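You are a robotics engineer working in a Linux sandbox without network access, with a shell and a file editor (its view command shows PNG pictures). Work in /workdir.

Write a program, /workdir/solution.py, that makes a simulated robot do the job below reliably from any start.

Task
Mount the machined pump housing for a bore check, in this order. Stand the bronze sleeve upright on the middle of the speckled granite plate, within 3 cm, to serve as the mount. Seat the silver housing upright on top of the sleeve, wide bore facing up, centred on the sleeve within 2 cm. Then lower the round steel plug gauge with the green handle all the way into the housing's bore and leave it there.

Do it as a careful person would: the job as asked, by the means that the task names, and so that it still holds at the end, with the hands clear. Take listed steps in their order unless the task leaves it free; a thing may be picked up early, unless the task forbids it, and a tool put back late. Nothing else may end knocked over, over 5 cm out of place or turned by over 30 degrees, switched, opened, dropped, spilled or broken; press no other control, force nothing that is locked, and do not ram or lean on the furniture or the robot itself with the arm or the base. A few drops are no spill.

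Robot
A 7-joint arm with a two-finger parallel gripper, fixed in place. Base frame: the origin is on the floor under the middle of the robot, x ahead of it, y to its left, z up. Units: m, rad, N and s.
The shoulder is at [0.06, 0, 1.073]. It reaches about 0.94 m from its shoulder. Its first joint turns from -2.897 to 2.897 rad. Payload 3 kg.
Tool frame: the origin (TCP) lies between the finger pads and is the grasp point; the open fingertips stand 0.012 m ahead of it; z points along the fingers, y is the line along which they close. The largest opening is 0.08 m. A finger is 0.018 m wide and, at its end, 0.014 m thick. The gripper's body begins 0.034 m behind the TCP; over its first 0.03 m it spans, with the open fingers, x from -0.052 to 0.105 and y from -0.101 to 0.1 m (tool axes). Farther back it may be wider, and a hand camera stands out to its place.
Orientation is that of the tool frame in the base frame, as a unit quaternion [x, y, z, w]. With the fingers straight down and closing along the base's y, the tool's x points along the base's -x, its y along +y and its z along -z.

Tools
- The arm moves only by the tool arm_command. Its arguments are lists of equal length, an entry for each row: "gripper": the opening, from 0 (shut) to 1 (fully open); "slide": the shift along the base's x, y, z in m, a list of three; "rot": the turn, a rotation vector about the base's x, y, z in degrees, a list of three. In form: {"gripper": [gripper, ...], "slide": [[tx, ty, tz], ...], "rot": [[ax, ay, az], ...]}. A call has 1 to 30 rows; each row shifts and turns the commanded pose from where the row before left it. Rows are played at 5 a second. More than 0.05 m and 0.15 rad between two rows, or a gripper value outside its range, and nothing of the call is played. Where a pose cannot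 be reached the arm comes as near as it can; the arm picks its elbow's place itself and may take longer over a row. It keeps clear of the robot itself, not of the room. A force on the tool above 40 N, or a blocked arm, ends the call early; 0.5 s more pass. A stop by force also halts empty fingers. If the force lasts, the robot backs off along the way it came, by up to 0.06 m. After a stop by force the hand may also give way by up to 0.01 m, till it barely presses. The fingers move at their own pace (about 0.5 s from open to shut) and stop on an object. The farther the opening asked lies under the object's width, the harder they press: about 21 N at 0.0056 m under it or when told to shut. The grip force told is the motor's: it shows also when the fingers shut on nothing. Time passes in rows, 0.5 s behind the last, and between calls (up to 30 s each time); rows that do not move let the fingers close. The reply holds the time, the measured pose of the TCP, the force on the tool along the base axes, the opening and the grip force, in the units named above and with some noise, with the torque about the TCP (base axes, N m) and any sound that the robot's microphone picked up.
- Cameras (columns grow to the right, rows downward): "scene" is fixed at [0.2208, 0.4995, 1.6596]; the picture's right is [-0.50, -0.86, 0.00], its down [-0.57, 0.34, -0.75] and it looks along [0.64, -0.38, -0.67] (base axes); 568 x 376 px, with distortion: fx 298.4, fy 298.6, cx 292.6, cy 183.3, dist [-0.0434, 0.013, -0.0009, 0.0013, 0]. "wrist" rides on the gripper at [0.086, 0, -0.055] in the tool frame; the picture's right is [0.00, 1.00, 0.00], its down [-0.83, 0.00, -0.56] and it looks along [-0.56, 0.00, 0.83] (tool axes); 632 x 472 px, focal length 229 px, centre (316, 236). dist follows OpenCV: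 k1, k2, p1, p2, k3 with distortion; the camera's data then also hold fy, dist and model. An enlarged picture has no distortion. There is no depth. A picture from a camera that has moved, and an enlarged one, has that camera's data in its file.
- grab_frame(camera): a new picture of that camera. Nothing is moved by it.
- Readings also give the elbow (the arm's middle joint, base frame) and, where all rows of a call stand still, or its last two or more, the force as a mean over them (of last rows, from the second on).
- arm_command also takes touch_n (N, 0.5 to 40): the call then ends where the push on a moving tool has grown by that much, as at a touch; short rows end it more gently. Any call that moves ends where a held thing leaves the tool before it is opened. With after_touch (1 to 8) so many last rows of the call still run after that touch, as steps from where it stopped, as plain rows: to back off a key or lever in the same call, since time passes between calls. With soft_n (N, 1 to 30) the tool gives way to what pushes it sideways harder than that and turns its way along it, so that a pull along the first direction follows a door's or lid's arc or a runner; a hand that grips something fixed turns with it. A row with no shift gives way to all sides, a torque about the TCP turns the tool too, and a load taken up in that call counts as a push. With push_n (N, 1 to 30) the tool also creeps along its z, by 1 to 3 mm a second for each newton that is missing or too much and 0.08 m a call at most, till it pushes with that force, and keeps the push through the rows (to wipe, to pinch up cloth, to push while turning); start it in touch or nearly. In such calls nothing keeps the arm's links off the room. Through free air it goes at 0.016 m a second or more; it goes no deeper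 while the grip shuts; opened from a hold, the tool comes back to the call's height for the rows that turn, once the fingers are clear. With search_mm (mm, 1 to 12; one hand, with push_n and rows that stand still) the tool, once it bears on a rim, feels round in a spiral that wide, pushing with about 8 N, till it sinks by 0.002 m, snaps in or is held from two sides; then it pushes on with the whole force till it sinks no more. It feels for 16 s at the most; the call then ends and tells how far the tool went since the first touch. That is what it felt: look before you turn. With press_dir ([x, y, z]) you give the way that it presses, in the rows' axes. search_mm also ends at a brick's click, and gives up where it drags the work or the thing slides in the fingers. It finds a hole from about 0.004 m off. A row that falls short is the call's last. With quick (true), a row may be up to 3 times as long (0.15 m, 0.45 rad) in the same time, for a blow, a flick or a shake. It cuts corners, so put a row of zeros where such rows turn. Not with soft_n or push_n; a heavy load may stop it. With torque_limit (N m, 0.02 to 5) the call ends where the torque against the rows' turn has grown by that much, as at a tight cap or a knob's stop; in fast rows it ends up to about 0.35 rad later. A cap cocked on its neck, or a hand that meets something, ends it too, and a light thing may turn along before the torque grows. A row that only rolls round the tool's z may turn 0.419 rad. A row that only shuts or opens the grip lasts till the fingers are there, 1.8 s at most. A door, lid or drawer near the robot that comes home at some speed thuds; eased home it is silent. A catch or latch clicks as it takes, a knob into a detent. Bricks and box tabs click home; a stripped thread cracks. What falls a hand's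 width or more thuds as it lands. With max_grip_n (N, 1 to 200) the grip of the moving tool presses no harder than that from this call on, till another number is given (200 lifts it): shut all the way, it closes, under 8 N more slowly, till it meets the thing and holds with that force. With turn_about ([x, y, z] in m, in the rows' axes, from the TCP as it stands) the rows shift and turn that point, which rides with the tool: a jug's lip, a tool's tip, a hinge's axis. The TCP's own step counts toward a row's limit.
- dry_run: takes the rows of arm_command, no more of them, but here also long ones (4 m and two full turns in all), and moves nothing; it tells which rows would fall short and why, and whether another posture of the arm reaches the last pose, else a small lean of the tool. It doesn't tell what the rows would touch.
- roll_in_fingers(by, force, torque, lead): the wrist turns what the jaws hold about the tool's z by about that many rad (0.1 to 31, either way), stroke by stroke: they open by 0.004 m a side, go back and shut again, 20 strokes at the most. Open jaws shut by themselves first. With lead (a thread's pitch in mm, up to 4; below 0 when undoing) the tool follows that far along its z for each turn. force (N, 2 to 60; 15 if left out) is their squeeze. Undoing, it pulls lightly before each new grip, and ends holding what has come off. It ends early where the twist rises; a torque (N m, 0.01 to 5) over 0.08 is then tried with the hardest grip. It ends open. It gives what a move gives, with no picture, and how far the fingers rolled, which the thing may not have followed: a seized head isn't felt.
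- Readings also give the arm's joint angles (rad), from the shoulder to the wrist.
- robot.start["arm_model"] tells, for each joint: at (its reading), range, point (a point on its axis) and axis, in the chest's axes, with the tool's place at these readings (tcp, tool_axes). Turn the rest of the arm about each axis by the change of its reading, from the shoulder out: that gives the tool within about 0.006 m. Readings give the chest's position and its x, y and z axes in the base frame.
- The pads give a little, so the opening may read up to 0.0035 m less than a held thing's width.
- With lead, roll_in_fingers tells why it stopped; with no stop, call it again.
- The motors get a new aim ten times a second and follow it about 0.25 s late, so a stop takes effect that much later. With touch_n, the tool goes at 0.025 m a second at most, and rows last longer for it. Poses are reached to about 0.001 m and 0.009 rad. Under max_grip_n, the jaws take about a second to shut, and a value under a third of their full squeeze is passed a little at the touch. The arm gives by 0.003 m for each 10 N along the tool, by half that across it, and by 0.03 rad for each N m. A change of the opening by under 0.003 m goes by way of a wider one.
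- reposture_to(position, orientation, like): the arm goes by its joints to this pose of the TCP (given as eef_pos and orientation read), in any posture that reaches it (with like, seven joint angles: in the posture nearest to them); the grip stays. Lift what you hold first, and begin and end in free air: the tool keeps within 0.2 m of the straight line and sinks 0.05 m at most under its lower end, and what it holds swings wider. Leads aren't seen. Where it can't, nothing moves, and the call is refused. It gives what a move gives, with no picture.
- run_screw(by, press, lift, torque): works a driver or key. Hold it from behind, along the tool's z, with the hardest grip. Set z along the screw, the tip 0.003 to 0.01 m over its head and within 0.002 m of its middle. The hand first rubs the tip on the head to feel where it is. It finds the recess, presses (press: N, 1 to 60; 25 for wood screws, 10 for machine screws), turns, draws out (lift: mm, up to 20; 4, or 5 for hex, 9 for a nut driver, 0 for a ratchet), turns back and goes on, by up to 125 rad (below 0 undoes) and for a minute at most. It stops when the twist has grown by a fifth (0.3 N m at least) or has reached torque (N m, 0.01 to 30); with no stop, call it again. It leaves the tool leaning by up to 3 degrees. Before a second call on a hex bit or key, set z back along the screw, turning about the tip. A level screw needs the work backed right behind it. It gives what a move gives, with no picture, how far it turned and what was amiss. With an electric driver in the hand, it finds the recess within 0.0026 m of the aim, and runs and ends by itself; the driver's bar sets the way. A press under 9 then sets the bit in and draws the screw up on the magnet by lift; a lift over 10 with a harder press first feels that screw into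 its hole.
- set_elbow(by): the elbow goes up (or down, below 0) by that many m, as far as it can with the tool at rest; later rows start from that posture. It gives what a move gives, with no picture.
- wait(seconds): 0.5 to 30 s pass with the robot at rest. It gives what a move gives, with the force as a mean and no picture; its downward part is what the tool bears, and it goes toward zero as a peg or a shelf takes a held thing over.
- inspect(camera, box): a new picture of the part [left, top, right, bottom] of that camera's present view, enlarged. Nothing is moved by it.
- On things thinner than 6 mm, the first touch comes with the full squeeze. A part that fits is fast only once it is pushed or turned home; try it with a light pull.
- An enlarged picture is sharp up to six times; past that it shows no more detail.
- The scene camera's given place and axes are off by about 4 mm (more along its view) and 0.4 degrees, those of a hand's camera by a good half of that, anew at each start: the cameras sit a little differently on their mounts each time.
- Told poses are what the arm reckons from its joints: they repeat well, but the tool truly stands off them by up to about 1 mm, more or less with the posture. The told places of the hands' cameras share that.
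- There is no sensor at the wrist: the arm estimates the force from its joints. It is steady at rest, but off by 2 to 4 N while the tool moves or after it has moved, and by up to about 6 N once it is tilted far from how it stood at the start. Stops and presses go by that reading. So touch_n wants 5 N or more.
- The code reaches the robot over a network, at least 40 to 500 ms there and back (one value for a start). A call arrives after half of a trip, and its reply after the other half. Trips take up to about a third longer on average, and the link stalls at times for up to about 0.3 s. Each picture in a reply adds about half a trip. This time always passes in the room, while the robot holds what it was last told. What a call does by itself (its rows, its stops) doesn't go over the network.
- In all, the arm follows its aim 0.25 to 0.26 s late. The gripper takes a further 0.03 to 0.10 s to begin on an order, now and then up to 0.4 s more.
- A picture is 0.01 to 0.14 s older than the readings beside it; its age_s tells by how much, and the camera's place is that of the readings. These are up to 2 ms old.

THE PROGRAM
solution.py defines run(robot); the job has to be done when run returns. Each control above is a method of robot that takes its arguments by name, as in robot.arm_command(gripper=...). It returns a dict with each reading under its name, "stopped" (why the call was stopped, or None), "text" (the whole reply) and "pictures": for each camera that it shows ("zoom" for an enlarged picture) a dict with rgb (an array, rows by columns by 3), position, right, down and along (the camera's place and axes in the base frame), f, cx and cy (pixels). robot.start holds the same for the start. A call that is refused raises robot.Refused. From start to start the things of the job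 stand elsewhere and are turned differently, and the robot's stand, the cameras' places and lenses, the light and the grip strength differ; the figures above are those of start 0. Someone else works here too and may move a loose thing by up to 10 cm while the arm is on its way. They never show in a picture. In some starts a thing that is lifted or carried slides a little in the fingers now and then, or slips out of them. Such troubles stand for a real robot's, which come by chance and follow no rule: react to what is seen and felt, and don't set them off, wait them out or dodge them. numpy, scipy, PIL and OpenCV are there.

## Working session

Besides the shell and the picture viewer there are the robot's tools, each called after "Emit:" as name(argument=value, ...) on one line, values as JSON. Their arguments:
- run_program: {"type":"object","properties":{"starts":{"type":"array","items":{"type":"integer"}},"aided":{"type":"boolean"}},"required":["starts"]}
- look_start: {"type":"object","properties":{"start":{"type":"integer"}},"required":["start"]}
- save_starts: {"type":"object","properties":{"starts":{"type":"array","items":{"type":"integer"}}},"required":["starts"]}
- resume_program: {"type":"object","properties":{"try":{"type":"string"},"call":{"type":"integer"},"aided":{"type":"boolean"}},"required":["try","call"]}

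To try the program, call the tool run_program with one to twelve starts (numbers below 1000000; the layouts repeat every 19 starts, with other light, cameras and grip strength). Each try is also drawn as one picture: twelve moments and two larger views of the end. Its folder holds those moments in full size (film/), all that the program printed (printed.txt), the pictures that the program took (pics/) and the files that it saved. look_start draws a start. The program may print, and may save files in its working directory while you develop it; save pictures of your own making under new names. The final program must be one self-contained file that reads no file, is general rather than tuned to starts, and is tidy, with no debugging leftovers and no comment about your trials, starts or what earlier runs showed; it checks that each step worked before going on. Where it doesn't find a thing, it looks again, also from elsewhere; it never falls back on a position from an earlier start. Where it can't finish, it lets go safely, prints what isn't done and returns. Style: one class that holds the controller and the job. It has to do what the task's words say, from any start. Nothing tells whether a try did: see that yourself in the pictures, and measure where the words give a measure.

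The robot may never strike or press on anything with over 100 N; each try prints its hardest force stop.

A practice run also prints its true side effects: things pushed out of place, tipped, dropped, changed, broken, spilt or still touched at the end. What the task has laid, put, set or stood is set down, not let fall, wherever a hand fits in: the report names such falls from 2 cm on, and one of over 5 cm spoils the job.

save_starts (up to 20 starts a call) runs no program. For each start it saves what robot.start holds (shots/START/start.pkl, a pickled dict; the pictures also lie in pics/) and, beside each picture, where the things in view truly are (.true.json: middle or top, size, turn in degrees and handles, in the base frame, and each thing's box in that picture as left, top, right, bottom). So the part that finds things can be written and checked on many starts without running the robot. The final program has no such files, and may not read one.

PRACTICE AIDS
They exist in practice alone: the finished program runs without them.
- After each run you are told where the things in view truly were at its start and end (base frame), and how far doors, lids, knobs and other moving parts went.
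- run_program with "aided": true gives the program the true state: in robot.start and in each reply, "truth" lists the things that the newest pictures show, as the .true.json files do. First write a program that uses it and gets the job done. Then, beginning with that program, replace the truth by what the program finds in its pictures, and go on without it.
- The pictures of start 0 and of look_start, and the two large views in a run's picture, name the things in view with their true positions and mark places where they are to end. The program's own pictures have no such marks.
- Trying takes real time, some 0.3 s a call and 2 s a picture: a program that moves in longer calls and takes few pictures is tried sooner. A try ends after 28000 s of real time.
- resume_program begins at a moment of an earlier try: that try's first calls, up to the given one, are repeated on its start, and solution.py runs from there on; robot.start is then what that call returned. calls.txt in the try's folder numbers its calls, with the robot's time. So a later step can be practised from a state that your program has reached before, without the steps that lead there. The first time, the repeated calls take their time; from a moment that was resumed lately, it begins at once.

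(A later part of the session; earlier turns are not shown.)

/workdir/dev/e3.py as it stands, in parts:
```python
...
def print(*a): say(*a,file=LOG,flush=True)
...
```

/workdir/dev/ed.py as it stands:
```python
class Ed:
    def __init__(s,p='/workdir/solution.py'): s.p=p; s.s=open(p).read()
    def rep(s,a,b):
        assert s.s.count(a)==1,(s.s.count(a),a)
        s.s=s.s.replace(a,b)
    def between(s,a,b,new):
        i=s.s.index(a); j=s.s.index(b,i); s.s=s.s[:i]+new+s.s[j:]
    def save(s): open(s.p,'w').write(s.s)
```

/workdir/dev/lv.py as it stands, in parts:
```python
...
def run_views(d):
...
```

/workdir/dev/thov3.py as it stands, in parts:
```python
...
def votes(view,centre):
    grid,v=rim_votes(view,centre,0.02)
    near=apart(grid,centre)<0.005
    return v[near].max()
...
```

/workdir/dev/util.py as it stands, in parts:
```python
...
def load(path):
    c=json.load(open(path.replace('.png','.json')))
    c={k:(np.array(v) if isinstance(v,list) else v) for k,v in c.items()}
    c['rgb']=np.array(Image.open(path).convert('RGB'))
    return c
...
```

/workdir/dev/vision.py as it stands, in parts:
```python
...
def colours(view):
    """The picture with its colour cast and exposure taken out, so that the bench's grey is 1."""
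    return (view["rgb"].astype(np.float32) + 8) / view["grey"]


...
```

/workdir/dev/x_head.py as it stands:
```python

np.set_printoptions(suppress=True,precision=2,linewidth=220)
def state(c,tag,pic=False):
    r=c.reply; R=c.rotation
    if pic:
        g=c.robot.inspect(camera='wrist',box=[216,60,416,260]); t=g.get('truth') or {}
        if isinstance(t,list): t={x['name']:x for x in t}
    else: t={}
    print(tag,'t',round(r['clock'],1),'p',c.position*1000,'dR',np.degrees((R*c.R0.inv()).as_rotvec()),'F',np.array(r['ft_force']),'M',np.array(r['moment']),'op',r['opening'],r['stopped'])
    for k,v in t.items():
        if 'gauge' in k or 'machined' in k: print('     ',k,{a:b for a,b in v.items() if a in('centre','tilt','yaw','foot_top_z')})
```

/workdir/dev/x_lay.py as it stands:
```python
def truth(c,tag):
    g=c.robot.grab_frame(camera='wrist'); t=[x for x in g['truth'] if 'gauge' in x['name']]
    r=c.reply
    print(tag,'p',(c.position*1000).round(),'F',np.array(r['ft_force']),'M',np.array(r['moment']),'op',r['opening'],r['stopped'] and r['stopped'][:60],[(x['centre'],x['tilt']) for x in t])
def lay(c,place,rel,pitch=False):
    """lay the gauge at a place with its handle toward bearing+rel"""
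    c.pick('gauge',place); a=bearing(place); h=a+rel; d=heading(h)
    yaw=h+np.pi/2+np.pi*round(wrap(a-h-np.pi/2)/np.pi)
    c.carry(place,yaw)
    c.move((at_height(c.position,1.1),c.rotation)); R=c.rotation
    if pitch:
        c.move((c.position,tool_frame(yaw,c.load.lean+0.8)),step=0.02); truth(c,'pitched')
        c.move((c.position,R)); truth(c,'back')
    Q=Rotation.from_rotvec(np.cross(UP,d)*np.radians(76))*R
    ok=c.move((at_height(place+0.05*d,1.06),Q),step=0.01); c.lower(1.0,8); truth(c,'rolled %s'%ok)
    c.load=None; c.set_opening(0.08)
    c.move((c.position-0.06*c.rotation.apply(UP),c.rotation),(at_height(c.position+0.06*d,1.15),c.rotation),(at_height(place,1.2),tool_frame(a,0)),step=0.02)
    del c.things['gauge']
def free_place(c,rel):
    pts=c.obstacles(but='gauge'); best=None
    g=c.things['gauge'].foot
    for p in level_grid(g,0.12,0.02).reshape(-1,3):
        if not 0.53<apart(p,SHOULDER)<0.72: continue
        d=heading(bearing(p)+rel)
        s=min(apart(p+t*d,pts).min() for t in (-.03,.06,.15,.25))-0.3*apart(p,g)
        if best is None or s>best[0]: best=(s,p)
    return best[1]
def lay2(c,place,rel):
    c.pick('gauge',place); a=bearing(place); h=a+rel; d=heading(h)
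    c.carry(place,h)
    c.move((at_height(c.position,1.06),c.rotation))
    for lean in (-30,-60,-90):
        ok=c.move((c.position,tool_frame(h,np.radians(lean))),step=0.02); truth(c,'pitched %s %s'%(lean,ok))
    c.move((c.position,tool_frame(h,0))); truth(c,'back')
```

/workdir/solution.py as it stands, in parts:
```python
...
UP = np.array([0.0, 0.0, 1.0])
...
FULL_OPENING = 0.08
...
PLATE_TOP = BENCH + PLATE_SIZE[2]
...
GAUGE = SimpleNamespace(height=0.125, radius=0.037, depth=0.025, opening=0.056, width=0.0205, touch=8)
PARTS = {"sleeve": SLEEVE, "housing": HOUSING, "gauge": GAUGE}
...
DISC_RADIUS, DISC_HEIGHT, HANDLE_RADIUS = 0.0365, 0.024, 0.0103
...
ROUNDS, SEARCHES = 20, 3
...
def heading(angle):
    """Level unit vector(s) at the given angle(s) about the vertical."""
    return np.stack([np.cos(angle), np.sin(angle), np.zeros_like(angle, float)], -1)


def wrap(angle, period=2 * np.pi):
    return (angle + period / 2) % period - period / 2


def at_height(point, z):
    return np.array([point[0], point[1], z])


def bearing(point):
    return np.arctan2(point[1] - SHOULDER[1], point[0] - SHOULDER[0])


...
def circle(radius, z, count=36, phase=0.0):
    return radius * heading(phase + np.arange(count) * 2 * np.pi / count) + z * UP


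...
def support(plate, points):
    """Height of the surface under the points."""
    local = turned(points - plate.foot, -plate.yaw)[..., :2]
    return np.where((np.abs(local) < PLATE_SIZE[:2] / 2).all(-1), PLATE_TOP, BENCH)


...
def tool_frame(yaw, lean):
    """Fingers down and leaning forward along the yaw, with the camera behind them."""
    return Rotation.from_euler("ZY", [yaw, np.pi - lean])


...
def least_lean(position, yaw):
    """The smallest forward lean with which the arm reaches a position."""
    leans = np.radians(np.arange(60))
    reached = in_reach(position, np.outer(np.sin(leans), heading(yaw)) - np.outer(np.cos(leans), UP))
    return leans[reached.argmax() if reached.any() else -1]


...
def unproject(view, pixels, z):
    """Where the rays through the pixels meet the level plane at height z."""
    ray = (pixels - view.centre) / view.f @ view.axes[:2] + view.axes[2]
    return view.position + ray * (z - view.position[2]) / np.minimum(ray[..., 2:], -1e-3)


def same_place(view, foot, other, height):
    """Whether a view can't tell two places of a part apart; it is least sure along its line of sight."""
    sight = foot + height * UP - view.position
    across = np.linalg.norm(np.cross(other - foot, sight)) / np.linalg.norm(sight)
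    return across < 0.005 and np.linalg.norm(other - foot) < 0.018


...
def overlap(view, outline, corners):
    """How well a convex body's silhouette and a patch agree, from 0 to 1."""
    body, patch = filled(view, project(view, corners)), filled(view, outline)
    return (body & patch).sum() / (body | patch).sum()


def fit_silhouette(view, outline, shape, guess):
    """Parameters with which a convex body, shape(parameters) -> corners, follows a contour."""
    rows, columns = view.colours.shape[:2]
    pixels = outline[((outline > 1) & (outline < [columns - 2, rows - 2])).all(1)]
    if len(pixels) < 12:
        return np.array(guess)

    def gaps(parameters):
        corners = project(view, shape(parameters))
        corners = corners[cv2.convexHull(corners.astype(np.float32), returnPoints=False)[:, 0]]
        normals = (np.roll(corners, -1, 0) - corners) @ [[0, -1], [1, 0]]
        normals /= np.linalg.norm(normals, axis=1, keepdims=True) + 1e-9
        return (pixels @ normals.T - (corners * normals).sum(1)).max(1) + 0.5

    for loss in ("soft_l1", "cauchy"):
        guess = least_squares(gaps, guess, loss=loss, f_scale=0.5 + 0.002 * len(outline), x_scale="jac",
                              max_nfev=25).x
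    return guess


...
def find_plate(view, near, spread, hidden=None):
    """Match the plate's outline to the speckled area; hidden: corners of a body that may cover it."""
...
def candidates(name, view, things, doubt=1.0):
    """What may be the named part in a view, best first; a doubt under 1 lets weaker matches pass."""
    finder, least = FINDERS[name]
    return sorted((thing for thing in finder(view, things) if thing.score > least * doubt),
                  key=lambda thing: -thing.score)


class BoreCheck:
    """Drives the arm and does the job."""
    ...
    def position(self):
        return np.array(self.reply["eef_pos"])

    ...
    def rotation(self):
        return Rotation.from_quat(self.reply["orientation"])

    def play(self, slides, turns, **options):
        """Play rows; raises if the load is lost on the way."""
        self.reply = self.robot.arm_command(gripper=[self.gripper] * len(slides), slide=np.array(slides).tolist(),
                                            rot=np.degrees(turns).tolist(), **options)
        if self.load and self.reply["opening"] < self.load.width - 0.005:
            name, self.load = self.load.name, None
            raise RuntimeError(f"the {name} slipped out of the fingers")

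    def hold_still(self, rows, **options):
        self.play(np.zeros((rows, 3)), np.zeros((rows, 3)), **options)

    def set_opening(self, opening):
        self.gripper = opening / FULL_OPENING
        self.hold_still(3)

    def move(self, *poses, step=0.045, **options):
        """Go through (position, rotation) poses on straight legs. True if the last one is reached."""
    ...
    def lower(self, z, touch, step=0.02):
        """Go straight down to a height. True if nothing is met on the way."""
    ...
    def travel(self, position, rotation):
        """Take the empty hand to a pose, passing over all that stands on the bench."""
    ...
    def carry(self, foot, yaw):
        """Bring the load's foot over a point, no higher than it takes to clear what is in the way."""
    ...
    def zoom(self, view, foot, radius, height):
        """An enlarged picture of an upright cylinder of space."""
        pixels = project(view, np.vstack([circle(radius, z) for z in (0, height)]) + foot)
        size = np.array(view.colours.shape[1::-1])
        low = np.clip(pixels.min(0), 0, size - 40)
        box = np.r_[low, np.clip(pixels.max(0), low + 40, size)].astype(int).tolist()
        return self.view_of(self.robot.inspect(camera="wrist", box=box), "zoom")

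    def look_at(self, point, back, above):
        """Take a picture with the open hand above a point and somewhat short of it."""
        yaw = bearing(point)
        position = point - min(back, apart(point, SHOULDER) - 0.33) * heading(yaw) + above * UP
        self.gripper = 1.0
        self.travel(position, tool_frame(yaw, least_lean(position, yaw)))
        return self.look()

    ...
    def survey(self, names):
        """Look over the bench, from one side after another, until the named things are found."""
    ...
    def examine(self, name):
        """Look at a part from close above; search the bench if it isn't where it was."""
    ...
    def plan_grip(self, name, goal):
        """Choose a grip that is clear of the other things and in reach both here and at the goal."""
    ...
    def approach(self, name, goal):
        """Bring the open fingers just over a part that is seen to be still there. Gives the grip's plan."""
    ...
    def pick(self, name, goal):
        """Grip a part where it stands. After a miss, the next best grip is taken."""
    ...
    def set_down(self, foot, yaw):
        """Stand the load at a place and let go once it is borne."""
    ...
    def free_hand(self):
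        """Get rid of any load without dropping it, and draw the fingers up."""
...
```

```bash
cd /workdir && python - <<'E'
s=open('dev/x_lay.py').read()
s=s[:s.index('def lay(')]+s[s.index('def free_place'):s.index('def lay2')]+'''def lay(c,place,rel):
    for _ in range(4):
        try:
            c.pick('gauge',place); a=bearing(place); h=a+rel; d=heading(h)
            s=1 if abs(wrap(rel))<=np.radians(100) else -1
            yaw=h if s>0 else h+np.pi
            c.load.lean=0.5*s; c.move((c.position+0.03*UP,c.rotation))
            c.move((c.position,tool_frame(c.load.yaw,0))); c.load.lean=0; c.load.grip=c.rotation.inv().apply(0.1*UP)
            c.carry(place,yaw)
            c.move((at_height(c.position,1.03),tool_frame(yaw,-0.55*s)),step=0.02)
            break
        except RuntimeError as e: print(e); c.free_hand()
    c.lower(0.99,6,step=0.004)
    for k in range(6):
        c.play(np.tile(d*0.0025,(16,1)),np.zeros((16,3)),push_n=14,press_dir=[0,0,-1])
        if c.position[2]<0.955: break
    c.move((at_height(c.position+0.01*d,0.935),tool_frame(yaw,0)),step=0.004); truth(c,'down')
    c.load=None; c.set_opening(0.03); c.move((c.position+0.1*UP,c.rotation))
    del c.things['gauge']
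    return at_height(c.position-0.04*d,.9)
'''
open('dev/x_lay.py','w').write(s)
E
cat dev/sol_v037.py dev/x_head.py dev/x_lay.py > solution.py && cat >> solution.py <<'E'

def run(robot):
    c=BoreCheck(robot); c.R0=c.rotation
    c.survey(['plate',*PARTS])
    k=round(np.degrees(bearing(robot.start['eef_pos'])))
    rel=np.radians({-1:170,51:100,59:-30,58:135,29:10,76:-130}.get(k,100))
    p=free_place(c,rel); print(k,p,'h',np.degrees(bearing(p)+rel))
    p=lay(c,p,rel)
    for back,above,q in ((.1,.41,p),(.035,.235,p),(.035,.235,p+0.06*heading(bearing(p)+rel))):
        v=c.look_at(q,back,above); c.zoom(v,q,0.09,0.135)
    truth(c,'laid')
E
```

```text
(no output)
```

Emit:
run_program(starts=[1,11], aided=true)

```text
start 1: the program ran to its end; ended at 65 s after 42 calls; force stops 0; side effects: bore gauge on the floor; picture: runs/039_start1/film.png
truly, at the start (base frame, m): bronze sleeve middle [0.525, -0.072, 0.927], turned -50.0 degrees; granite surface plate middle [0.773, -0.197, 0.925], turned 92.0 degrees; machined pump housing middle [0.893, 0.146, 0.944], turned -65.0 degrees; plug gauge middle [0.641, 0.186, 0.962], turned 169.0 degrees; No 2 housing's bore top [0.895, 0.148, 0.934], turned -41.0 degrees; blotted card middle [0.6, 0.3, 0.9], its own corners [[0.562, 0.363, 0.9], [0.562, 0.237, 0.9], [0.638, 0.236, 0.9], [0.638, 0.363, 0.9]], 100% lying open
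truly, at the end (base frame, m): bronze sleeve middle [0.525, -0.072, 0.927], turned -50.0 degrees; granite surface plate middle [0.773, -0.197, 0.925], turned 92.0 degrees; machined pump housing middle [0.893, 0.146, 0.944], turned -65.0 degrees; plug gauge middle [0.142, 0.309, 0.026], turned -116.0 degrees; blotted card middle [0.6, 0.3, 0.9], its own corners [[0.562, 0.363, 0.9], [0.562, 0.237, 0.9], [0.638, 0.236, 0.9], [0.638, 0.363, 0.9]], 100% lying open; parts scale tare button middle [0.639, 0.458, 0.919], slid to -0.0 (shut 0.0, open 0.002); parts scale middle [0.725, 0.513, 0.909], turned -90.0 degrees
truly, parts that move: parts scale tare button slides from 0 (shut) to 2 (open) mm: -0 at the start, -0 to -0 on the way, -0 at the end
51 [0.52 0.3  0.9 ] h 133.39432271560287
down p [401. 428. 937.] F [-12.2  -3.    3.7] M [ 0.1  -0.15 -0.87] op 0.0207 None [([0.427, 0.399, 0.932], 82)]
laid p [ 362.  403. 1135.] F [0.7 0.7 0.7] M [-0.15  0.04 -0.06] op 0.08 None [([0.142, 0.309, 0.026], 105)]

start 11: the program ran to its end; ended at 78 s after 50 calls; force stops 1, the hardest at 42 N; side effects: none; picture: runs/039_start11/film.png
truly, at the start (base frame, m): bronze sleeve middle [0.393, 0.354, 0.927], turned -81.0 degrees; granite surface plate middle [0.8, 0.361, 0.925], turned 82.0 degrees; machined pump housing middle [0.462, 0.667, 0.944], turned 58.0 degrees; plug gauge middle [0.527, 0.494, 0.962], turned 154.0 degrees; No 2 housing's bore top [0.46, 0.668, 0.934], turned 82.0 degrees
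truly, at the end (base frame, m): bronze sleeve middle [0.393, 0.354, 0.927], turned -81.0 degrees; granite surface plate middle [0.8, 0.361, 0.925], turned 82.0 degrees; machined pump housing middle [0.462, 0.667, 0.944], turned 58.0 degrees; plug gauge middle [0.527, 0.465, 0.962], turned 168.0 degrees; No 2 housing's bore top [0.46, 0.668, 0.934], turned 82.0 degrees; blotted card middle [0.212, 0.636, 0.9], its own corners [[0.14, 0.654, 0.9], [0.23, 0.565, 0.9], [0.284, 0.618, 0.9], [0.194, 0.708, 0.9]], 100% lying open
29 [0.55 0.49 0.9 ] h 55.44144679970914
down p [ 558.  510. 1001.] F [-5.4 -2.4 -5. ] M [ 0.44 -0.41  0.06] op 0.0202 stopped in row 8: the force on the tool passed its limit at  [([0.547, 0.496, 0.972], 27)]
laid p [ 543.  499. 1135.] F [-1.6 -0.5  1.7] M [ 0.25 -0.08  0.13] op 0.0794 None [([0.527, 0.465, 0.962], 0)]
```

```bash
cd /workdir && python - <<'E'
s=open('dev/x_lay.py').read()
s=s.replace("c.lower(0.99,6,step=0.004)\n","c.lower(0.99,6,step=0.004); c.hold_still(3,max_grip_n=9)\n")
s=s.replace("c.move((at_height(c.position+0.01*d,0.935),tool_frame(yaw,0)),step=0.004); truth(c,'down')","c.move((c.position,tool_frame(yaw,0))); c.lower(0.925,12,step=0.004); truth(c,'down')")
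s=s.replace("c.load=None; c.set_opening(0.03);","c.load=None; c.hold_still(1,max_grip_n=200); c.set_opening(0.026); c.set_opening(0.04);")
open('dev/x_lay.py','w').write(s)
E
cat dev/sol_v037.py dev/x_head.py dev/x_lay.py > solution.py && cat >> solution.py <<'E'

def run(robot):
    c=BoreCheck(robot); c.R0=c.rotation
    c.survey(['plate',*PARTS])
    k=round(np.degrees(bearing(robot.start['eef_pos'])))
    p,h={51:((.68,.12),110),29:((.53,.46),40),-1:((.78,.2),190),59:((.40,.45),-20)}[k]
    p=np.array([*p,.9]); rel=np.radians(h)-bearing(p)
    p=lay(c,p,rel)
    for back,above,q in ((.1,.41,p),(.035,.235,p),(.035,.235,p+0.06*heading(bearing(p)+rel))):
        v=c.look_at(q,back,above); c.zoom(v,q,0.09,0.135)
    truth(c,'laid')
E
```

```text
(no output)
```

Emit:
run_program(starts=[0,1,3,11], aided=true)

```text
start 0: the program crashed; ended at 45 s after 26 calls; force stops 0; side effects: none; picture: runs/040_start0/film.png
truly, at the start (base frame, m): bronze sleeve middle [0.512, -0.065, 0.927], turned 178.0 degrees; granite surface plate middle [0.793, -0.259, 0.925], turned -119.0 degrees; machined pump housing middle [0.841, 0.024, 0.944], turned -73.0 degrees; plug gauge middle [0.698, 0.247, 0.962], turned -26.0 degrees; No 2 housing's bore top [0.843, 0.026, 0.934], turned -49.0 degrees
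truly, at the end (base frame, m): granite surface plate middle [0.793, -0.259, 0.925], turned -119.0 degrees; machined pump housing middle [0.841, 0.024, 0.944], turned -73.0 degrees; plug gauge middle [0.621, 0.174, 0.962], turned -58.0 degrees; No 2 housing's bore top [0.843, 0.026, 0.934], turned -49.0 degrees; blotted card middle [0.6, 0.3, 0.9], its own corners [[0.562, 0.363, 0.9], [0.562, 0.236, 0.9], [0.638, 0.236, 0.9], [0.638, 0.363, 0.9]], 100% lying open; parts scale tare button middle [0.593, 0.425, 0.919], slid to -0.0 (shut 0.0, open 0.002); inspection card middle [0.834, 0.3, 0.901], turned 180.0 degrees; parts scale middle [0.679, 0.48, 0.909], turned -90.0 degrees
truly, parts that move: parts scale tare button slides from 0 (shut) to 2 (open) mm: -0 at the start, -0 to -0 on the way, -0 at the end
Traceback (most recent call last):
  File "solution.py", line 910, in run
    p=lay(c,p,rel)
  File "solution.py", line 897, in lay
    c.play(np.tile(d*0.0025,(16,1)),np.zeros((16,3)),push_n=14,press_dir=[0,0,-1])
    ~~~~~~^^^^^^^^^^^^^^^^^^^^^^^^^^^^^^^^^^^^^^^^^^^^^^^^^^^^^^^^^^^^^^^^^^^^^^^^
  File "solution.py", line 428, in play
    raise RuntimeError(f"the {name} slipped out of the fingers")
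RuntimeError: the gauge slipped out of the fingers

start 1: the program ran to its end; ended at 67 s after 45 calls; force stops 0; side effects: none; picture: runs/040_start1/film.png
truly, at the start (base frame, m): bronze sleeve middle [0.525, -0.072, 0.927], turned -50.0 degrees; granite surface plate middle [0.773, -0.197, 0.925], turned 92.0 degrees; machined pump housing middle [0.893, 0.146, 0.944], turned -65.0 degrees; plug gauge middle [0.641, 0.186, 0.962], turned 169.0 degrees; No 2 housing's bore top [0.895, 0.148, 0.934], turned -41.0 degrees; blotted card middle [0.6, 0.3, 0.9], its own corners [[0.562, 0.363, 0.9], [0.562, 0.237, 0.9], [0.638, 0.236, 0.9], [0.638, 0.363, 0.9]], 100% lying open
truly, at the end (base frame, m): bronze sleeve middle [0.525, -0.072, 0.927], turned -50.0 degrees; granite surface plate middle [0.773, -0.197, 0.925], turned 92.0 degrees; machined pump housing middle [0.893, 0.146, 0.944], turned -65.0 degrees; plug gauge middle [0.647, 0.2, 0.926], turned 168.0 degrees; blotted card middle [0.6, 0.3, 0.9], its own corners [[0.562, 0.364, 0.9], [0.562, 0.237, 0.9], [0.638, 0.237, 0.9], [0.638, 0.364, 0.9]], 100% lying open; parts scale tare button middle [0.639, 0.458, 0.919], slid to -0.0 (shut 0.0, open 0.002); parts scale middle [0.725, 0.513, 0.909], turned -90.0 degrees; inspection card middle [0.88, 0.333, 0.901], turned -180.0 degrees
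truly, parts that move: parts scale tare button slides from 0 (shut) to 2 (open) mm: -0 at the start, -0 to -0 on the way, -0 at the end
down p [636. 231. 926.] F [-1.4  3.3  3. ] M [-0.21 -0.08 -0.09] op 0.0202 None [([0.649, 0.194, 0.93], 100)]
laid p [ 589.  232. 1135.] F [1.2 0.4 1.8] M [ 0.07 -0.06 -0.11] op 0.08 None [([0.647, 0.2, 0.926], 105)]

start 3: the program crashed; ended at 104 s after 84 calls; force stops 0; side effects: bore gauge is still touched; picture: runs/040_start3/film.png
truly, at the start (base frame, m): bronze sleeve middle [0.249, 0.356, 0.927], turned -179.0 degrees; granite surface plate middle [0.629, 0.12, 0.925], turned -51.0 degrees; machined pump housing middle [0.59, 0.477, 0.944], turned 8.0 degrees; plug gauge middle [0.43, 0.389, 0.962], turned -73.0 degrees; No 2 housing's bore top [0.588, 0.479, 0.934], turned 32.0 degrees; blotted card middle [0.141, 0.566, 0.9], its own corners [[0.07, 0.584, 0.9], [0.159, 0.494, 0.9], [0.213, 0.548, 0.9], [0.123, 0.637, 0.9]], 100% lying open
truly, at the end (base frame, m): bronze sleeve middle [0.249, 0.356, 0.927], turned -179.0 degrees; granite surface plate middle [0.629, 0.12, 0.925], turned -51.0 degrees; machined pump housing middle [0.59, 0.477, 0.944], turned 8.0 degrees; plug gauge middle [0.395, 0.453, 0.963], turned 93.0 degrees; No 2 housing's bore top [0.588, 0.479, 0.934], turned 32.0 degrees; blotted card middle [0.141, 0.566, 0.9], its own corners [[0.07, 0.584, 0.9], [0.159, 0.494, 0.9], [0.213, 0.548, 0.9], [0.123, 0.637, 0.9]], 100% lying open; inspection card middle [0.287, 0.711, 0.901], turned -135.0 degrees
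truly, parts that move: parts scale tare button slides from 0 (shut) to 2 (open) mm: -0 at the start, -0 to -0 on the way, -0 at the end
the gauge slipped out of the fingers
the gauge slipped out of the fingers
the gauge slipped out of the fingers
Traceback (most recent call last):
  File "solution.py", line 910, in run
    p=lay(c,p,rel)
  File "solution.py", line 895, in lay
    c.lower(0.99,6,step=0.004); c.hold_still(3,max_grip_n=9)
                                ~~~~~~~~~~~~^^^^^^^^^^^^^^^^
  File "solution.py", line 431, in hold_still
    self.play(np.zeros((rows, 3)), np.zeros((rows, 3)), **options)
    ~~~~~~~~~^^^^^^^^^^^^^^^^^^^^^^^^^^^^^^^^^^^^^^^^^^^^^^^^^^^^^
  File "solution.py", line 428, in play
    raise RuntimeError(f"the {name} slipped out of the fingers")
RuntimeError: the gauge slipped out of the fingers

start 11: the program ran to its end; ended at 86 s after 55 calls; force stops 0; side effects: none; picture: runs/040_start11/film.png
truly, at the start (base frame, m): bronze sleeve middle [0.393, 0.354, 0.927], turned -81.0 degrees; granite surface plate middle [0.8, 0.361, 0.925], turned 82.0 degrees; machined pump housing middle [0.462, 0.667, 0.944], turned 58.0 degrees; plug gauge middle [0.527, 0.494, 0.962], turned 154.0 degrees; No 2 housing's bore top [0.46, 0.668, 0.934], turned 82.0 degrees
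truly, at the end (base frame, m): bronze sleeve middle [0.393, 0.354, 0.927], turned -81.0 degrees; granite surface plate middle [0.8, 0.361, 0.925], turned 82.0 degrees; machined pump housing middle [0.462, 0.667, 0.944], turned 58.0 degrees; plug gauge middle [0.539, 0.469, 0.962], turned 153.0 degrees; No 2 housing's bore top [0.46, 0.668, 0.934], turned 82.0 degrees; blotted card middle [0.212, 0.636, 0.9], its own corners [[0.14, 0.654, 0.9], [0.23, 0.565, 0.9], [0.284, 0.618, 0.9], [0.194, 0.708, 0.9]], 100% lying open
down p [ 542.  470. 1001.] F [-1.5  0.8 -8.5] M [ 0.11 -0.04  0.06] op 0.0202 stopped in row 3: the force on the tool changed by as much a [([0.54, 0.469, 0.963], 0)]
laid p [ 530.  459. 1135.] F [-1.6  0.1  2.2] M [ 0.24 -0.11  0.1 ] op 0.0801 None [([0.539, 0.469, 0.962], 0)]
```

```bash
cd /workdir && cp dev/sol_v037.py solution.py && cd dev && python - <<'E'
from ed import Ed
import re
e=Ed()
e.rep("from types import SimpleNamespace\n","from collections import namedtuple\nfrom types import SimpleNamespace\n")
e.rep("DISC_RADIUS, DISC_HEIGHT, HANDLE_RADIUS = 0.0365, 0.024, 0.0103\n","DISC_RADIUS, DISC_HEIGHT, HANDLE_RADIUS = 0.0365, 0.024, 0.0103\nFALLEN_TILT = np.radians(105)\n")
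e.rep("ROUNDS, SEARCHES = 20, 3\n",'''ROUNDS, SEARCHES = 20, 3

Thing = namedtuple("Thing", "foot yaw score fallen", defaults=(0.0, 1.0, False))
''')
e.s=e.s.replace("SimpleNamespace(foot=foot, yaw=yaw, score=match.max() / pattern.sum())","Thing(foot, yaw, match.max() / pattern.sum())")
e.rep("SimpleNamespace(foot=foot, yaw=0.0, score=overlap(view, outline, body + foot))","Thing(foot, score=overlap(view, outline, body + foot))")
e.rep("SimpleNamespace(foot=foot, yaw=yaw, score=overlap(view, outline, handle + foot))","Thing(foot, yaw, overlap(view, outline, handle + foot))")
e.rep("SimpleNamespace(foot=at_height(centre, z), yaw=yaw, score=(votes.max() + holes) / 2)","Thing(at_height(centre, z), yaw, (votes.max() + holes) / 2)")
e.rep("SimpleNamespace(foot=mount, yaw=0.0)","Thing(mount)")
e.rep("SimpleNamespace(foot=at_height(housing.foot, top - GAUGE.height), yaw=0.0)","Thing(at_height(housing.foot, top - GAUGE.height))")
e.rep("SimpleNamespace(foot=foot, yaw=0.0)","Thing(foot)")
e.rep('''def find_gauges(view, things):
    """Green patches shaped like the standing gauge's eight-sided handle."""''','''def fit_fallen_gauge(view, outline, z):
    """The ways in which a green patch may be the handle of a gauge that lies on its side at height z.

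    The foot is then under the middle of the handle, and the yaw points to the handle's free end.
    """
    def handle(parameters):
        x, y, yaw, length = parameters
        ends = np.vstack([circle(HANDLE_RADIUS, h, 16) for h in (0.05, 0.05 - length)])
        return Rotation.from_euler("ZY", [yaw, FALLEN_TILT]).apply(ends) + [x, y, z + 0.023]

    points = unproject(view, outline, z + 0.023)
    middle = points.mean(0)
    along = np.linalg.svd(points - middle, full_matrices=False)[2][0]
    for yaw in np.arctan2(along[1], along[0]) + np.array([0, np.pi]):
        fit = fit_silhouette(view, outline, handle, [*middle[:2], yaw, 0.09])
        score = overlap(view, outline, handle(fit))
        if 0.04 < fit[3] < 0.11 and score > 0.85:
            yield Thing(at_height(fit, z), fit[2], score, fallen=True)


def find_gauges(view, things):
    """Green patches shaped like the gauge's eight-sided handle."""''')
e.rep('''                yield Thing(foot, yaw, overlap(view, outline, handle + foot))
''','''                yield Thing(foot, yaw, overlap(view, outline, handle + foot))
            if z <= PLATE_TOP:
                yield from (gauge for gauge in fit_fallen_gauge(view, outline, z)
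                            if support(things["plate"], gauge.foot) == z)
''')
e.rep('''            thing = self.examine(name)
            plan = self.plan_grip(name, goal)
''','''            thing = self.examine(name)
            if thing.fallen:
                self.stand_up(thing)
                continue
            plan = self.plan_grip(name, goal)
''')
e.rep('''            self.set_opening(0)
            if abs(self.reply["opening"] - part.width) > 0.004:
                self.set_opening(part.opening)
                raise RuntimeError(f"no proper grip on the {name}")
''','''            self.grip(name)
''')
e.rep('''    def pick(self, name, goal):''','''    def grip(self, name):
        """Shut the fingers, and make sure by their opening that they hold the part."""
        self.set_opening(0)
        if abs(self.reply["opening"] - PARTS[name].width) > 0.004:
            self.set_opening(PARTS[name].opening)
            raise RuntimeError(f"no proper grip on the {name}")

    def pick(self, name, goal):''')
e.rep('''    def put_back(self):''','''    def stand_up(self, gauge):
        """Lift the fallen gauge by the end of its handle, so that it swings down, and stand it at its home."""
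        hold, ahead = gauge.foot + 0.024 * heading(gauge.yaw) + 0.017 * UP, bearing(gauge.foot)
        rotation = (tool_frame(ahead, least_lean(hold + 0.1 * UP, ahead))
                    * Rotation.from_euler("z", wrap(ahead - gauge.yaw, np.pi)))
        self.gripper = 0.034 / FULL_OPENING
        self.travel(hold - 0.12 * rotation.apply(UP), rotation)
        self.move((hold, rotation), step=0.005, touch_n=7)
        self.grip("gauge")
        home = self.homes.setdefault("gauge", gauge.foot)
        yaw = bearing(home)
        lean = least_lean(home + 0.16 * UP, yaw)
        self.load = SimpleNamespace(name="gauge", origin=home, yaw=yaw, width=self.reply["opening"], lean=lean,
                                    grip=tool_frame(yaw, lean).inv().apply(0.107 * UP))
        self.set_down(home, yaw)

    def put_back(self):''')
e.save()
E
cat > tf.py <<'E'
from lv import *
import sys,re,time
from multiprocessing import Pool
def one(d):
    V=run_views(d); out=[]
    first=[v for v in V.values() if v.cam=='wrist']
    pl=None
    for v in first[:3]:
        g=find_plate(v,at_height(v.tcp,.9)+0.1*heading(bearing(v.tcp)),0.5); pl=g and find_plate(v,g.foot,0.05)
        if pl and pl.score>0.8: break
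    if not pl: return [d+' no plate']
    th={'plate':pl}
    for n,v in V.items():
        c=candidates('gauge',v,th,0.3)
        f=[t for t in c if t.fallen]; s=[t for t in c if not t.fallen]
        if f and (not s or f[0].score>s[0].score-0.03):
            out.append(f"{d} {n} {v.cam} z{v.tcp[2]:.2f} stand {s and round(s[0].score,2)} fallen {[(t.foot.round(3).tolist(),round(float(np.degrees(wrap(t.yaw)))),round(float(t.score),2)) for t in f]}")
    return out
if __name__=='__main__':
    ds=[os.path.basename(p) for pat in sys.argv[1:] for p in sorted(glob.glob('/workdir/runs/'+pat))]
    with Pool(2) as p:
        for o in p.map(one,ds):
            for l in o: print(l)
E
time python tf.py 040_start1 '029_*' '028_*' 2>&1 | cut -c1-190 | head -70
```

```text
040_start1 2 wrist z1.31 stand 0.88 fallen [([0.693, 0.162, 0.9], 157, 0.9)]
040_start1 4 wrist z1.31 stand 0.9 fallen [([0.698, 0.169, 0.9], 165, 0.89)]
040_start1 7 wrist z1.31 stand 0.81 fallen [([0.664, 0.188, 0.9], 11, 0.86)]
040_start1 46 wrist z1.31 stand 0.21 fallen [([0.644, 0.207, 0.9], 110, 0.91), ([0.639, 0.216, 0.9], -57, 0.9)]
040_start1 47 zoom z1.31 stand 0.19 fallen [([0.643, 0.209, 0.9], 110, 0.95), ([0.64, 0.215, 0.9], -57, 0.94)]
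040_start1 50 wrist z1.13 stand 0.22 fallen [([0.643, 0.208, 0.9], 110, 0.96), ([0.64, 0.214, 0.9], -56, 0.92)]
040_start1 51 zoom z1.13 stand 0.21 fallen [([0.642, 0.209, 0.9], 110, 0.96), ([0.64, 0.213, 0.9], -57, 0.91)]
040_start1 53 wrist z1.13 stand 0.19 fallen [([0.643, 0.209, 0.9], 110, 0.95), ([0.645, 0.205, 0.9], -56, 0.92)]
040_start1 54 zoom z1.13 stand 0.18 fallen [([0.642, 0.209, 0.9], 110, 0.95), ([0.645, 0.204, 0.9], -56, 0.92)]
040_start1 55 wrist z1.13 stand 0.19 fallen [([0.643, 0.209, 0.9], 110, 0.95), ([0.644, 0.206, 0.9], -56, 0.9)]
029_start200 5 wrist z1.31 stand 0.85 fallen [([0.472, 0.414, 0.9], -100, 0.89), ([0.471, 0.405, 0.9], 80, 0.87)]
029_start200 31 wrist z1.25 stand 0.86 fallen [([0.471, 0.416, 0.9], -98, 0.9)]
029_start200 55 wrist z1.25 stand 0.86 fallen [([0.47, 0.415, 0.9], -98, 0.91)]
029_start200 83 wrist z1.25 stand 0.87 fallen [([0.47, 0.415, 0.9], -98, 0.92)]
029_start201 2 wrist z1.31 stand 0.79 fallen [([0.574, 0.523, 0.9], -149, 0.91), ([0.569, 0.52, 0.9], 31, 0.89)]
029_start201 32 wrist z1.25 stand 0.89 fallen [([0.528, 0.552, 0.9], -90, 0.91)]
029_start201 59 wrist z1.25 stand 0.88 fallen [([0.528, 0.551, 0.9], -91, 0.9)]
029_start201 78 wrist z1.25 stand 0.89 fallen [([0.511, 0.555, 0.9], -87, 0.9)]
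029_start202 2 wrist z1.31 stand 0.84 fallen [([0.441, 0.618, 0.9], -121, 0.86), ([0.436, 0.61, 0.9], 59, 0.86)]
029_start203 7 wrist z1.31 stand 0.73 fallen [([0.38, 0.795, 0.9], -97, 0.85)]
029_start204 2 wrist z1.31 stand 0.8 fallen [([0.358, 0.674, 0.9], -103, 0.89), ([0.356, 0.667, 0.9], 77, 0.89)]
029_start204 31 wrist z1.10 stand 0.84 fallen [([0.307, 0.647, 0.9], -38, 0.92), ([0.318, 0.639, 0.9], 144, 0.9)]
029_start205 29 wrist z1.25 stand 0.33 fallen [([0.296, 0.526, 0.9], -71, 0.9)]
029_start206 2 wrist z1.31 stand 0.14 fallen [([0.143, 0.751, 0.9], 116, 0.96), ([0.124, 0.789, 0.9], -64, 0.95)]
029_start207 30 wrist z1.25 stand 0.91 fallen [([0.432, 0.508, 0.9], -86, 0.89)]
029_start208 2 wrist z1.31 stand 0.85 fallen [([0.351, 0.598, 0.9], -79, 0.94)]
029_start208 13 wrist z0.98 stand [] fallen [([0.359, 0.574, 0.9], 91, 0.9)]
029_start208 29 wrist z1.25 stand 0.91 fallen [([0.345, 0.602, 0.9], -76, 0.9)]
029_start208 32 wrist z1.10 stand 0.94 fallen [([0.317, 0.567, 0.9], -29, 0.93)]
029_start209 30 wrist z1.25 stand 0.14 fallen [([0.702, 0.253, 0.9], 64, 0.97)]
029_start209 55 wrist z1.25 stand 0.14 fallen [([0.701, 0.251, 0.9], 64, 0.96)]
029_start209 73 wrist z1.25 stand 0.87 fallen [([0.773, 0.111, 0.9], -134, 0.91)]
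029_start210 2 wrist z1.31 stand 0.78 fallen [([0.666, 0.187, 0.9], 0, 0.89)]
029_start210 5 wrist z1.31 stand 0.86 fallen [([0.679, 0.232, 0.9], -129, 0.92)]
029_start210 7 wrist z1.31 stand 0.82 fallen [([0.661, 0.196, 0.9], 27, 0.88)]
029_start210 60 wrist z1.25 stand 0.92 fallen [([0.67, 0.239, 0.9], -117, 0.9)]
029_start211 2 wrist z1.31 stand 0.91 fallen [([0.374, 0.708, 0.9], -104, 0.92)]
029_start211 29 wrist z1.25 stand 0.18 fallen [([0.357, 0.725, 0.9], -87, 0.95)]
029_start211 40 wrist z1.10 stand 0.16 fallen [([0.332, 0.711, 0.9], -63, 0.86)]
029_start211 45 wrist z1.02 stand [] fallen [([0.3, 0.719, 0.9], -47, 0.86)]
029_start211 62 wrist z1.25 stand 0.16 fallen [([0.357, 0.722, 0.9], -87, 0.94)]
029_start211 80 wrist z1.25 stand 0.12 fallen [([0.359, 0.725, 0.9], -87, 0.94)]
028_start104 6 wrist z1.31 stand 0.88 fallen [([0.288, 0.605, 0.9], -79, 0.9)]
028_start104 32 wrist z1.25 stand 0.13 fallen [([0.295, 0.616, 0.9], -88, 0.93)]
028_start104 58 wrist z1.25 stand 0.19 fallen [([0.295, 0.616, 0.9], -88, 0.95)]
028_start106 2 wrist z1.31 stand 0.85 fallen [([0.574, 0.522, 0.9], -150, 0.89), ([0.571, 0.519, 0.9], 30, 0.86)]
028_start106 80 wrist z1.25 stand 0.92 fallen [([0.527, 0.549, 0.9], -91, 0.89)]
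028_start109 2 wrist z1.31 stand 0.68 fallen [([0.356, 0.67, 0.9], 77, 0.9), ([0.358, 0.677, 0.9], -104, 0.86)]
028_start109 8 wrist z1.06 stand [] fallen [([0.344, 0.714, 0.9], -89, 0.93)]
028_start109 34 wrist z1.10 stand 0.85 fallen [([0.307, 0.649, 0.9], -39, 0.91), ([0.316, 0.642, 0.9], 143, 0.91)]
028_start109 117 wrist z1.25 stand 0.83 fallen [([0.65, 0.472, 0.9], -121, 0.93)]
028_start112 2 wrist z1.31 stand 0.81 fallen [([0.45, 0.461, 0.9], 33, 0.87)]
028_start113 34 wrist z1.10 stand 0.93 fallen [([0.319, 0.564, 0.9], -28, 0.92)]
028_start114 no plate
028_start115 2 wrist z1.31 stand 0.81 fallen [([0.665, 0.217, 0.9], 50, 0.91), ([0.674, 0.227, 0.9], -130, 0.88)]
028_start116 2 wrist z1.31 stand 0.85 fallen [([0.376, 0.713, 0.9], -104, 0.9)]
028_start116 30 wrist z1.25 stand 0.2 fallen [([0.36, 0.73, 0.9], -87, 0.95)]
028_start116 57 wrist z1.25 stand 0.13 fallen [([0.36, 0.731, 0.9], -87, 0.95)]
028_start117 5 wrist z1.31 stand 0.87 fallen [([0.433, 0.444, 0.9], -93, 0.91)]
028_start117 61 wrist z1.25 stand 0.91 fallen [([0.448, 0.446, 0.9], -107, 0.9)]
028_start118 2 wrist z1.31 stand 0.55 fallen [([0.257, 0.519, 0.9], -64, 0.94)]
028_start118 57 wrist z1.25 stand 0.52 fallen [([0.252, 0.515, 0.9], -57, 0.94)]
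028_start125 2 wrist z1.31 stand 0.82 fallen [([0.575, 0.525, 0.9], -148, 0.91), ([0.568, 0.521, 0.9], 32, 0.88)]
028_start125 32 wrist z1.25 stand 0.87 fallen [([0.529, 0.551, 0.9], -91, 0.89)]
028_start125 59 wrist z1.25 stand 0.84 fallen [([0.529, 0.551, 0.9], -92, 0.91)]
028_start126 99 zoom z1.25 stand 0.11 fallen [([0.556, 0.441, 0.9], 61, 0.95)]
real	1m11.235s
user	2m11.501s
sys	0m2.646s
```

```bash
cd /workdir/dev && python - <<'E'
from ed import Ed
e=Ed()
e.rep('''        score = overlap(view, outline, handle(fit))
        if 0.04 < fit[3] < 0.11 and score > 0.85:
            yield Thing(at_height(fit, z), fit[2], score, fallen=True)
''','''        score = overlap(view, outline, handle(fit))
        if 0.04 < fit[3] < 0.11 and score > 0.85:
            yield Thing(at_height(fit, z), fit[2], 0.9 * score, fallen=True)
''')
e.rep('''            if z <= PLATE_TOP:
                yield from''','''            if z <= PLATE_TOP and within(view, outline).all():
                yield from''')
e.rep('''    rows, columns = view.colours.shape[:2]
    pixels = outline[((outline > 1) & (outline < [columns - 2, rows - 2])).all(1)]
''','''    pixels = outline[within(view, outline)]
''')
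e.rep('''def same_place(''','''def within(view, pixels):
    """Which of the pixels are clear of the picture's border."""
    rows, columns = view.colours.shape[:2]
    return ((pixels > 1) & (pixels < [columns - 2, rows - 2])).all(1)


def same_place(''')
e.rep("    The foot is then under the middle of the handle, and the yaw points to the handle's free end.\n","    The foot is then under the middle of the handle, and the yaw points to the handle's free end.\n    The score is marked down, as the length that shows beside the disc is a free parameter.\n")
e.save()
E
cd .. && cp solution.py dev/sol_v041.py && cat > dev/x_up.py <<'E'

class Dbg(BoreCheck):
    def grip(self,name):
        truth(self,'at'); super().grip(name); truth(self,'gripped')
    def carry(self,*a):
        super().carry(*a); truth(self,'carried')
    def release(self,foot):
        truth(self,'down'); super().release(foot); truth(self,'released')
E
cat dev/sol_v041.py dev/x_head.py dev/x_lay.py dev/x_up.py > solution.py && cat >> solution.py <<'E'

def run(robot):
    c=Dbg(robot); c.reply=robot.wait(seconds=0.5); c.R0=c.rotation
    c.survey(['plate',*PARTS]); print(c.things['gauge'])
    c.homes['gauge']=np.array([.641,.186,.9])
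    c.approach('gauge',c.homes['gauge']); print(c.things['gauge'])
E
```

```text
(no output)
```

Emit:
resume_program(try="040_start1", call=45, aided=true)

```text
start 1: the program ran to its end; ended at 112 s after 31 calls; force stops 1, the hardest at 40 N; side effects: none; picture: runs/041_start1/film.png
truly, at the start (base frame, m): bronze sleeve middle [0.525, -0.072, 0.927], turned -50.0 degrees; granite surface plate middle [0.773, -0.197, 0.925], turned 92.0 degrees; machined pump housing middle [0.893, 0.146, 0.944], turned -65.0 degrees; plug gauge middle [0.641, 0.186, 0.962], turned 169.0 degrees; No 2 housing's bore top [0.895, 0.148, 0.934], turned -41.0 degrees; blotted card middle [0.6, 0.3, 0.9], its own corners [[0.562, 0.363, 0.9], [0.562, 0.237, 0.9], [0.638, 0.236, 0.9], [0.638, 0.363, 0.9]], 100% lying open
truly, at the end (base frame, m): bronze sleeve middle [0.525, -0.072, 0.927], turned -50.0 degrees; granite surface plate middle [0.773, -0.197, 0.925], turned 92.0 degrees; machined pump housing middle [0.893, 0.146, 0.944], turned -65.0 degrees; plug gauge middle [0.657, 0.191, 0.962], turned -5.0 degrees; blotted card middle [0.6, 0.3, 0.9], its own corners [[0.562, 0.363, 0.9], [0.562, 0.236, 0.9], [0.638, 0.236, 0.9], [0.638, 0.363, 0.9]], 100% lying open; parts scale tare button middle [0.639, 0.458, 0.919], slid to -0.0 (shut 0.0, open 0.002); inspection card middle [0.88, 0.333, 0.901], turned -180.0 degrees; parts scale middle [0.725, 0.513, 0.909], turned -90.0 degrees
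truly, parts that move: parts scale tare button slides from 0 (shut) to 2 (open) mm: -0 at the start, -0 to -0 on the way, -0 at the end
Thing(foot=array([0.64, 0.21, 0.9 ]), yaw=np.float64(1.919123527515117), score=np.float64(0.8484859434848595), fallen=True)
at p [634. 231. 917.] F [-0.7  0.8 -0.4] M [ 0.05 -0.31 -0.02] op 0.034 None [([0.647, 0.2, 0.926], 105)]
gripped p [634. 231. 917.] F [0.6 1.1 0.2] M [ 0.02 -0.41  0.02] op 0.0202 stopped in row 1: the force on the tool passed its limit at  [([0.646, 0.2, 0.926], 105)]
carried p [ 641.  186. 1055.] F [ 0.2  0.5 -8.5] M [-0.18  0.07 -0.02] op 0.0202 None [([0.649, 0.189, 1.016], 13)]
down p [ 641.  185. 1008.] F [ 1.1  0.8 -7.8] M [-0.07  0.11 -0.04] op 0.0202 stopped in row 4: the force on the tool changed by as much a [([0.649, 0.188, 0.969], 13)]
released p [ 640.  186. 1057.] F [ 0.4  0.  -0.4] M [ 0.02 -0.04 -0.13] op 0.0564 None [([0.657, 0.191, 0.962], 0)]
Thing(foot=array([0.66, 0.19, 0.9 ]), yaw=np.float64(-0.10990327985588953), score=np.float64(0.9557530315653059), fallen=False)
```

```bash
cd /workdir && cp dev/sol_v041.py solution.py && cd dev && python - <<'E'
from ed import Ed
e=Ed()
e.rep('''        self.gripper = 0.034 / FULL_OPENING
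        self.travel(hold - 0.12 * rotation.apply(UP), rotation)
        self.move((hold, rotation), step=0.005, touch_n=7)
''','''        fingers = rotation.apply(UP)
        self.gripper = 0.034 / FULL_OPENING
        self.travel(hold - 0.12 * fingers, rotation)
        self.move((hold, rotation), step=0.005, touch_n=7)
        self.move((self.position - 0.004 * fingers, rotation))
''')
e.save()
E
cd .. && cp solution.py dev/sol_v041.py && cat dev/sol_v041.py dev/x_head.py dev/x_lay.py dev/x_up.py > solution.py && cat >> solution.py <<'E'

def run(robot):
    c=Dbg(robot); c.reply=robot.wait(seconds=0.5); c.R0=c.rotation
    c.things['plate']=Thing(np.array([.8,.361,.9]),np.radians(82))
    c.homes=dict(gauge=np.array([.527,.494,.9]),sleeve=np.array([.393,.354,.9]),housing=np.array([.462,.667,.9]))
    c.things['housing']=Thing(np.array([.796,.36,1.004])); c.things['gauge']=Thing(c.homes['gauge'])
    c.run()
E
```

```text
(no output)
```

Emit:
resume_program(try="030_start106", call=61, aided=true)

```text
start 106: the program ran to its end; ended at 540 s after 257 calls; force stops 1, the hardest at 40 N; side effects: bore gauge was dropped, not set down; picture: runs/042_start106/film.png
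truly, at the start (base frame, m): bronze sleeve middle [0.393, 0.354, 0.927], turned -81.0 degrees; granite surface plate middle [0.8, 0.361, 0.925], turned 82.0 degrees; machined pump housing middle [0.462, 0.667, 0.944], turned 58.0 degrees; plug gauge middle [0.527, 0.494, 0.962], turned 155.0 degrees; No 2 housing's bore top [0.459, 0.668, 0.934], turned 82.0 degrees; blotted card middle [0.212, 0.636, 0.9], its own corners [[0.14, 0.654, 0.9], [0.23, 0.565, 0.9], [0.284, 0.618, 0.9], [0.194, 0.708, 0.9]], 100% lying open
truly, at the end (base frame, m): bronze sleeve middle [0.794, 0.361, 0.977], turned -102.0 degrees; granite surface plate middle [0.8, 0.361, 0.925], turned 82.0 degrees; machined pump housing middle [0.796, 0.36, 1.048], turned 65.0 degrees; plug gauge middle [0.738, 0.614, 0.926], turned -167.0 degrees; No 2 housing's bore top [0.793, 0.361, 1.038], turned 89.0 degrees
-0.11] op 0.0343 None [([0.738, 0.614, 0.926], 105)]
Setback: no proper grip on the gauge [0.66 0.59 0.97]
at p [663. 588. 967.] F [ 2.6  1.2 -0.4] M [ 0.14 -0.08 -0.07] op 0.0345 None [([0.738, 0.614, 0.926], 105)]
Setback: no proper grip on the gauge [0.66 0.59 0.97]
at p [664. 587. 967.] F [ 2.5  1.5 -1.2] M [ 0.18 -0.09 -0.08] op 0.0338 None [([0.738, 0.614, 0.926], 105)]
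Setback: no proper grip on the gauge [0.66 0.59 0.97]
at p [663. 588. 966.] F [ 2.2  0.8 -0.5] M [ 0.18 -0.12  0.06] op 0.0338 None [([0.738, 0.614, 0.926], 105)]
Setback: no proper grip on the gauge [0.66 0.59 0.97]
at p [665. 588. 966.] F [ 1.6  1.5 -1.1] M [ 0.2  -0.19 -0.16] op 0.0343 None [([0.738, 0.614, 0.926], 105)]
Setback: no proper grip on the gauge [0.66 0.59 0.97]
at p [667. 590. 965.] F [2.  2.  0.2] M [ 0.05 -0.06 -0.17] op 0.0343 None [([0.738, 0.614, 0.926], 105)]
Setback: no proper grip on the gauge [0.67 0.59 0.96]
at p [667. 592. 965.] F [2.5 1.2 0.3] M [ 0.04 -0.08 -0.03] op 0.034 None [([0.738, 0.614, 0.926], 105)]
Setback: no proper grip on the gauge [0.67 0.59 0.96]
at p [667. 592. 965.] F [ 1.3  1.8 -0.6] M [ 0.03 -0.13 -0.19] op 0.0345 None [([0.738, 0.614, 0.926], 105)]
Setback: no proper grip on the gauge [0.67 0.59 0.96]
at p [666. 591. 966.] F [3.8 2.1 1. ] M [ 0.11 -0.08  0.12] op 0.0343 None [([0.738, 0.614, 0.926], 105)]
Setback: no proper grip on the gauge [0.67 0.59 0.97]
at p [665. 591. 965.] F [2.3 2.6 1.3] M [-0.11 -0.04 -0.11] op 0.0345 None [([0.738, 0.614, 0.926], 105)]
Setback: no proper grip on the gauge [0.66 0.59 0.96]
at p [665. 590. 966.] F [4.1 1.7 4.5] M [-0.29 -0.14  0.11] op 0.0335 None [([0.738, 0.614, 0.926], 105)]
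Setback: no proper grip on the gauge [0.66 0.59 0.97]
at p [662. 588. 968.] F [ 3.5  0.7 -1. ] M [0.17 0.07 0.01] op 0.0335 None [([0.738, 0.614, 0.926], 105)]
Setback: no proper grip on the gauge [0.66 0.59 0.97]
at p [666. 591. 966.] F [3.2 2.  0.8] M [ 0.01 -0.17  0.01] op 0.0338 None [([0.738, 0.614, 0.926], 105)]
Setback: no proper grip on the gauge [0.67 0.59 0.97]
at p [666. 593. 966.] F [3.7 2.4 3.7] M [-0.21 -0.1   0.11] op 0.0335 None [([0.738, 0.614, 0.926], 105)]
Setback: no proper grip on the gauge [0.67 0.59 0.97]
at p [667. 593. 965.] F [4.2 2.9 1.6] M [-0.14 -0.12  0.04] op 0.034 None [([0.738, 0.614, 0.926], 105)]
Setback: no proper grip on the gauge [0.67 0.59 0.97]
Done: the sleeve stands on the middle of the plate
Done: the housing is seated on the sleeve
NOT done: the gauge is all the way in the bore
```

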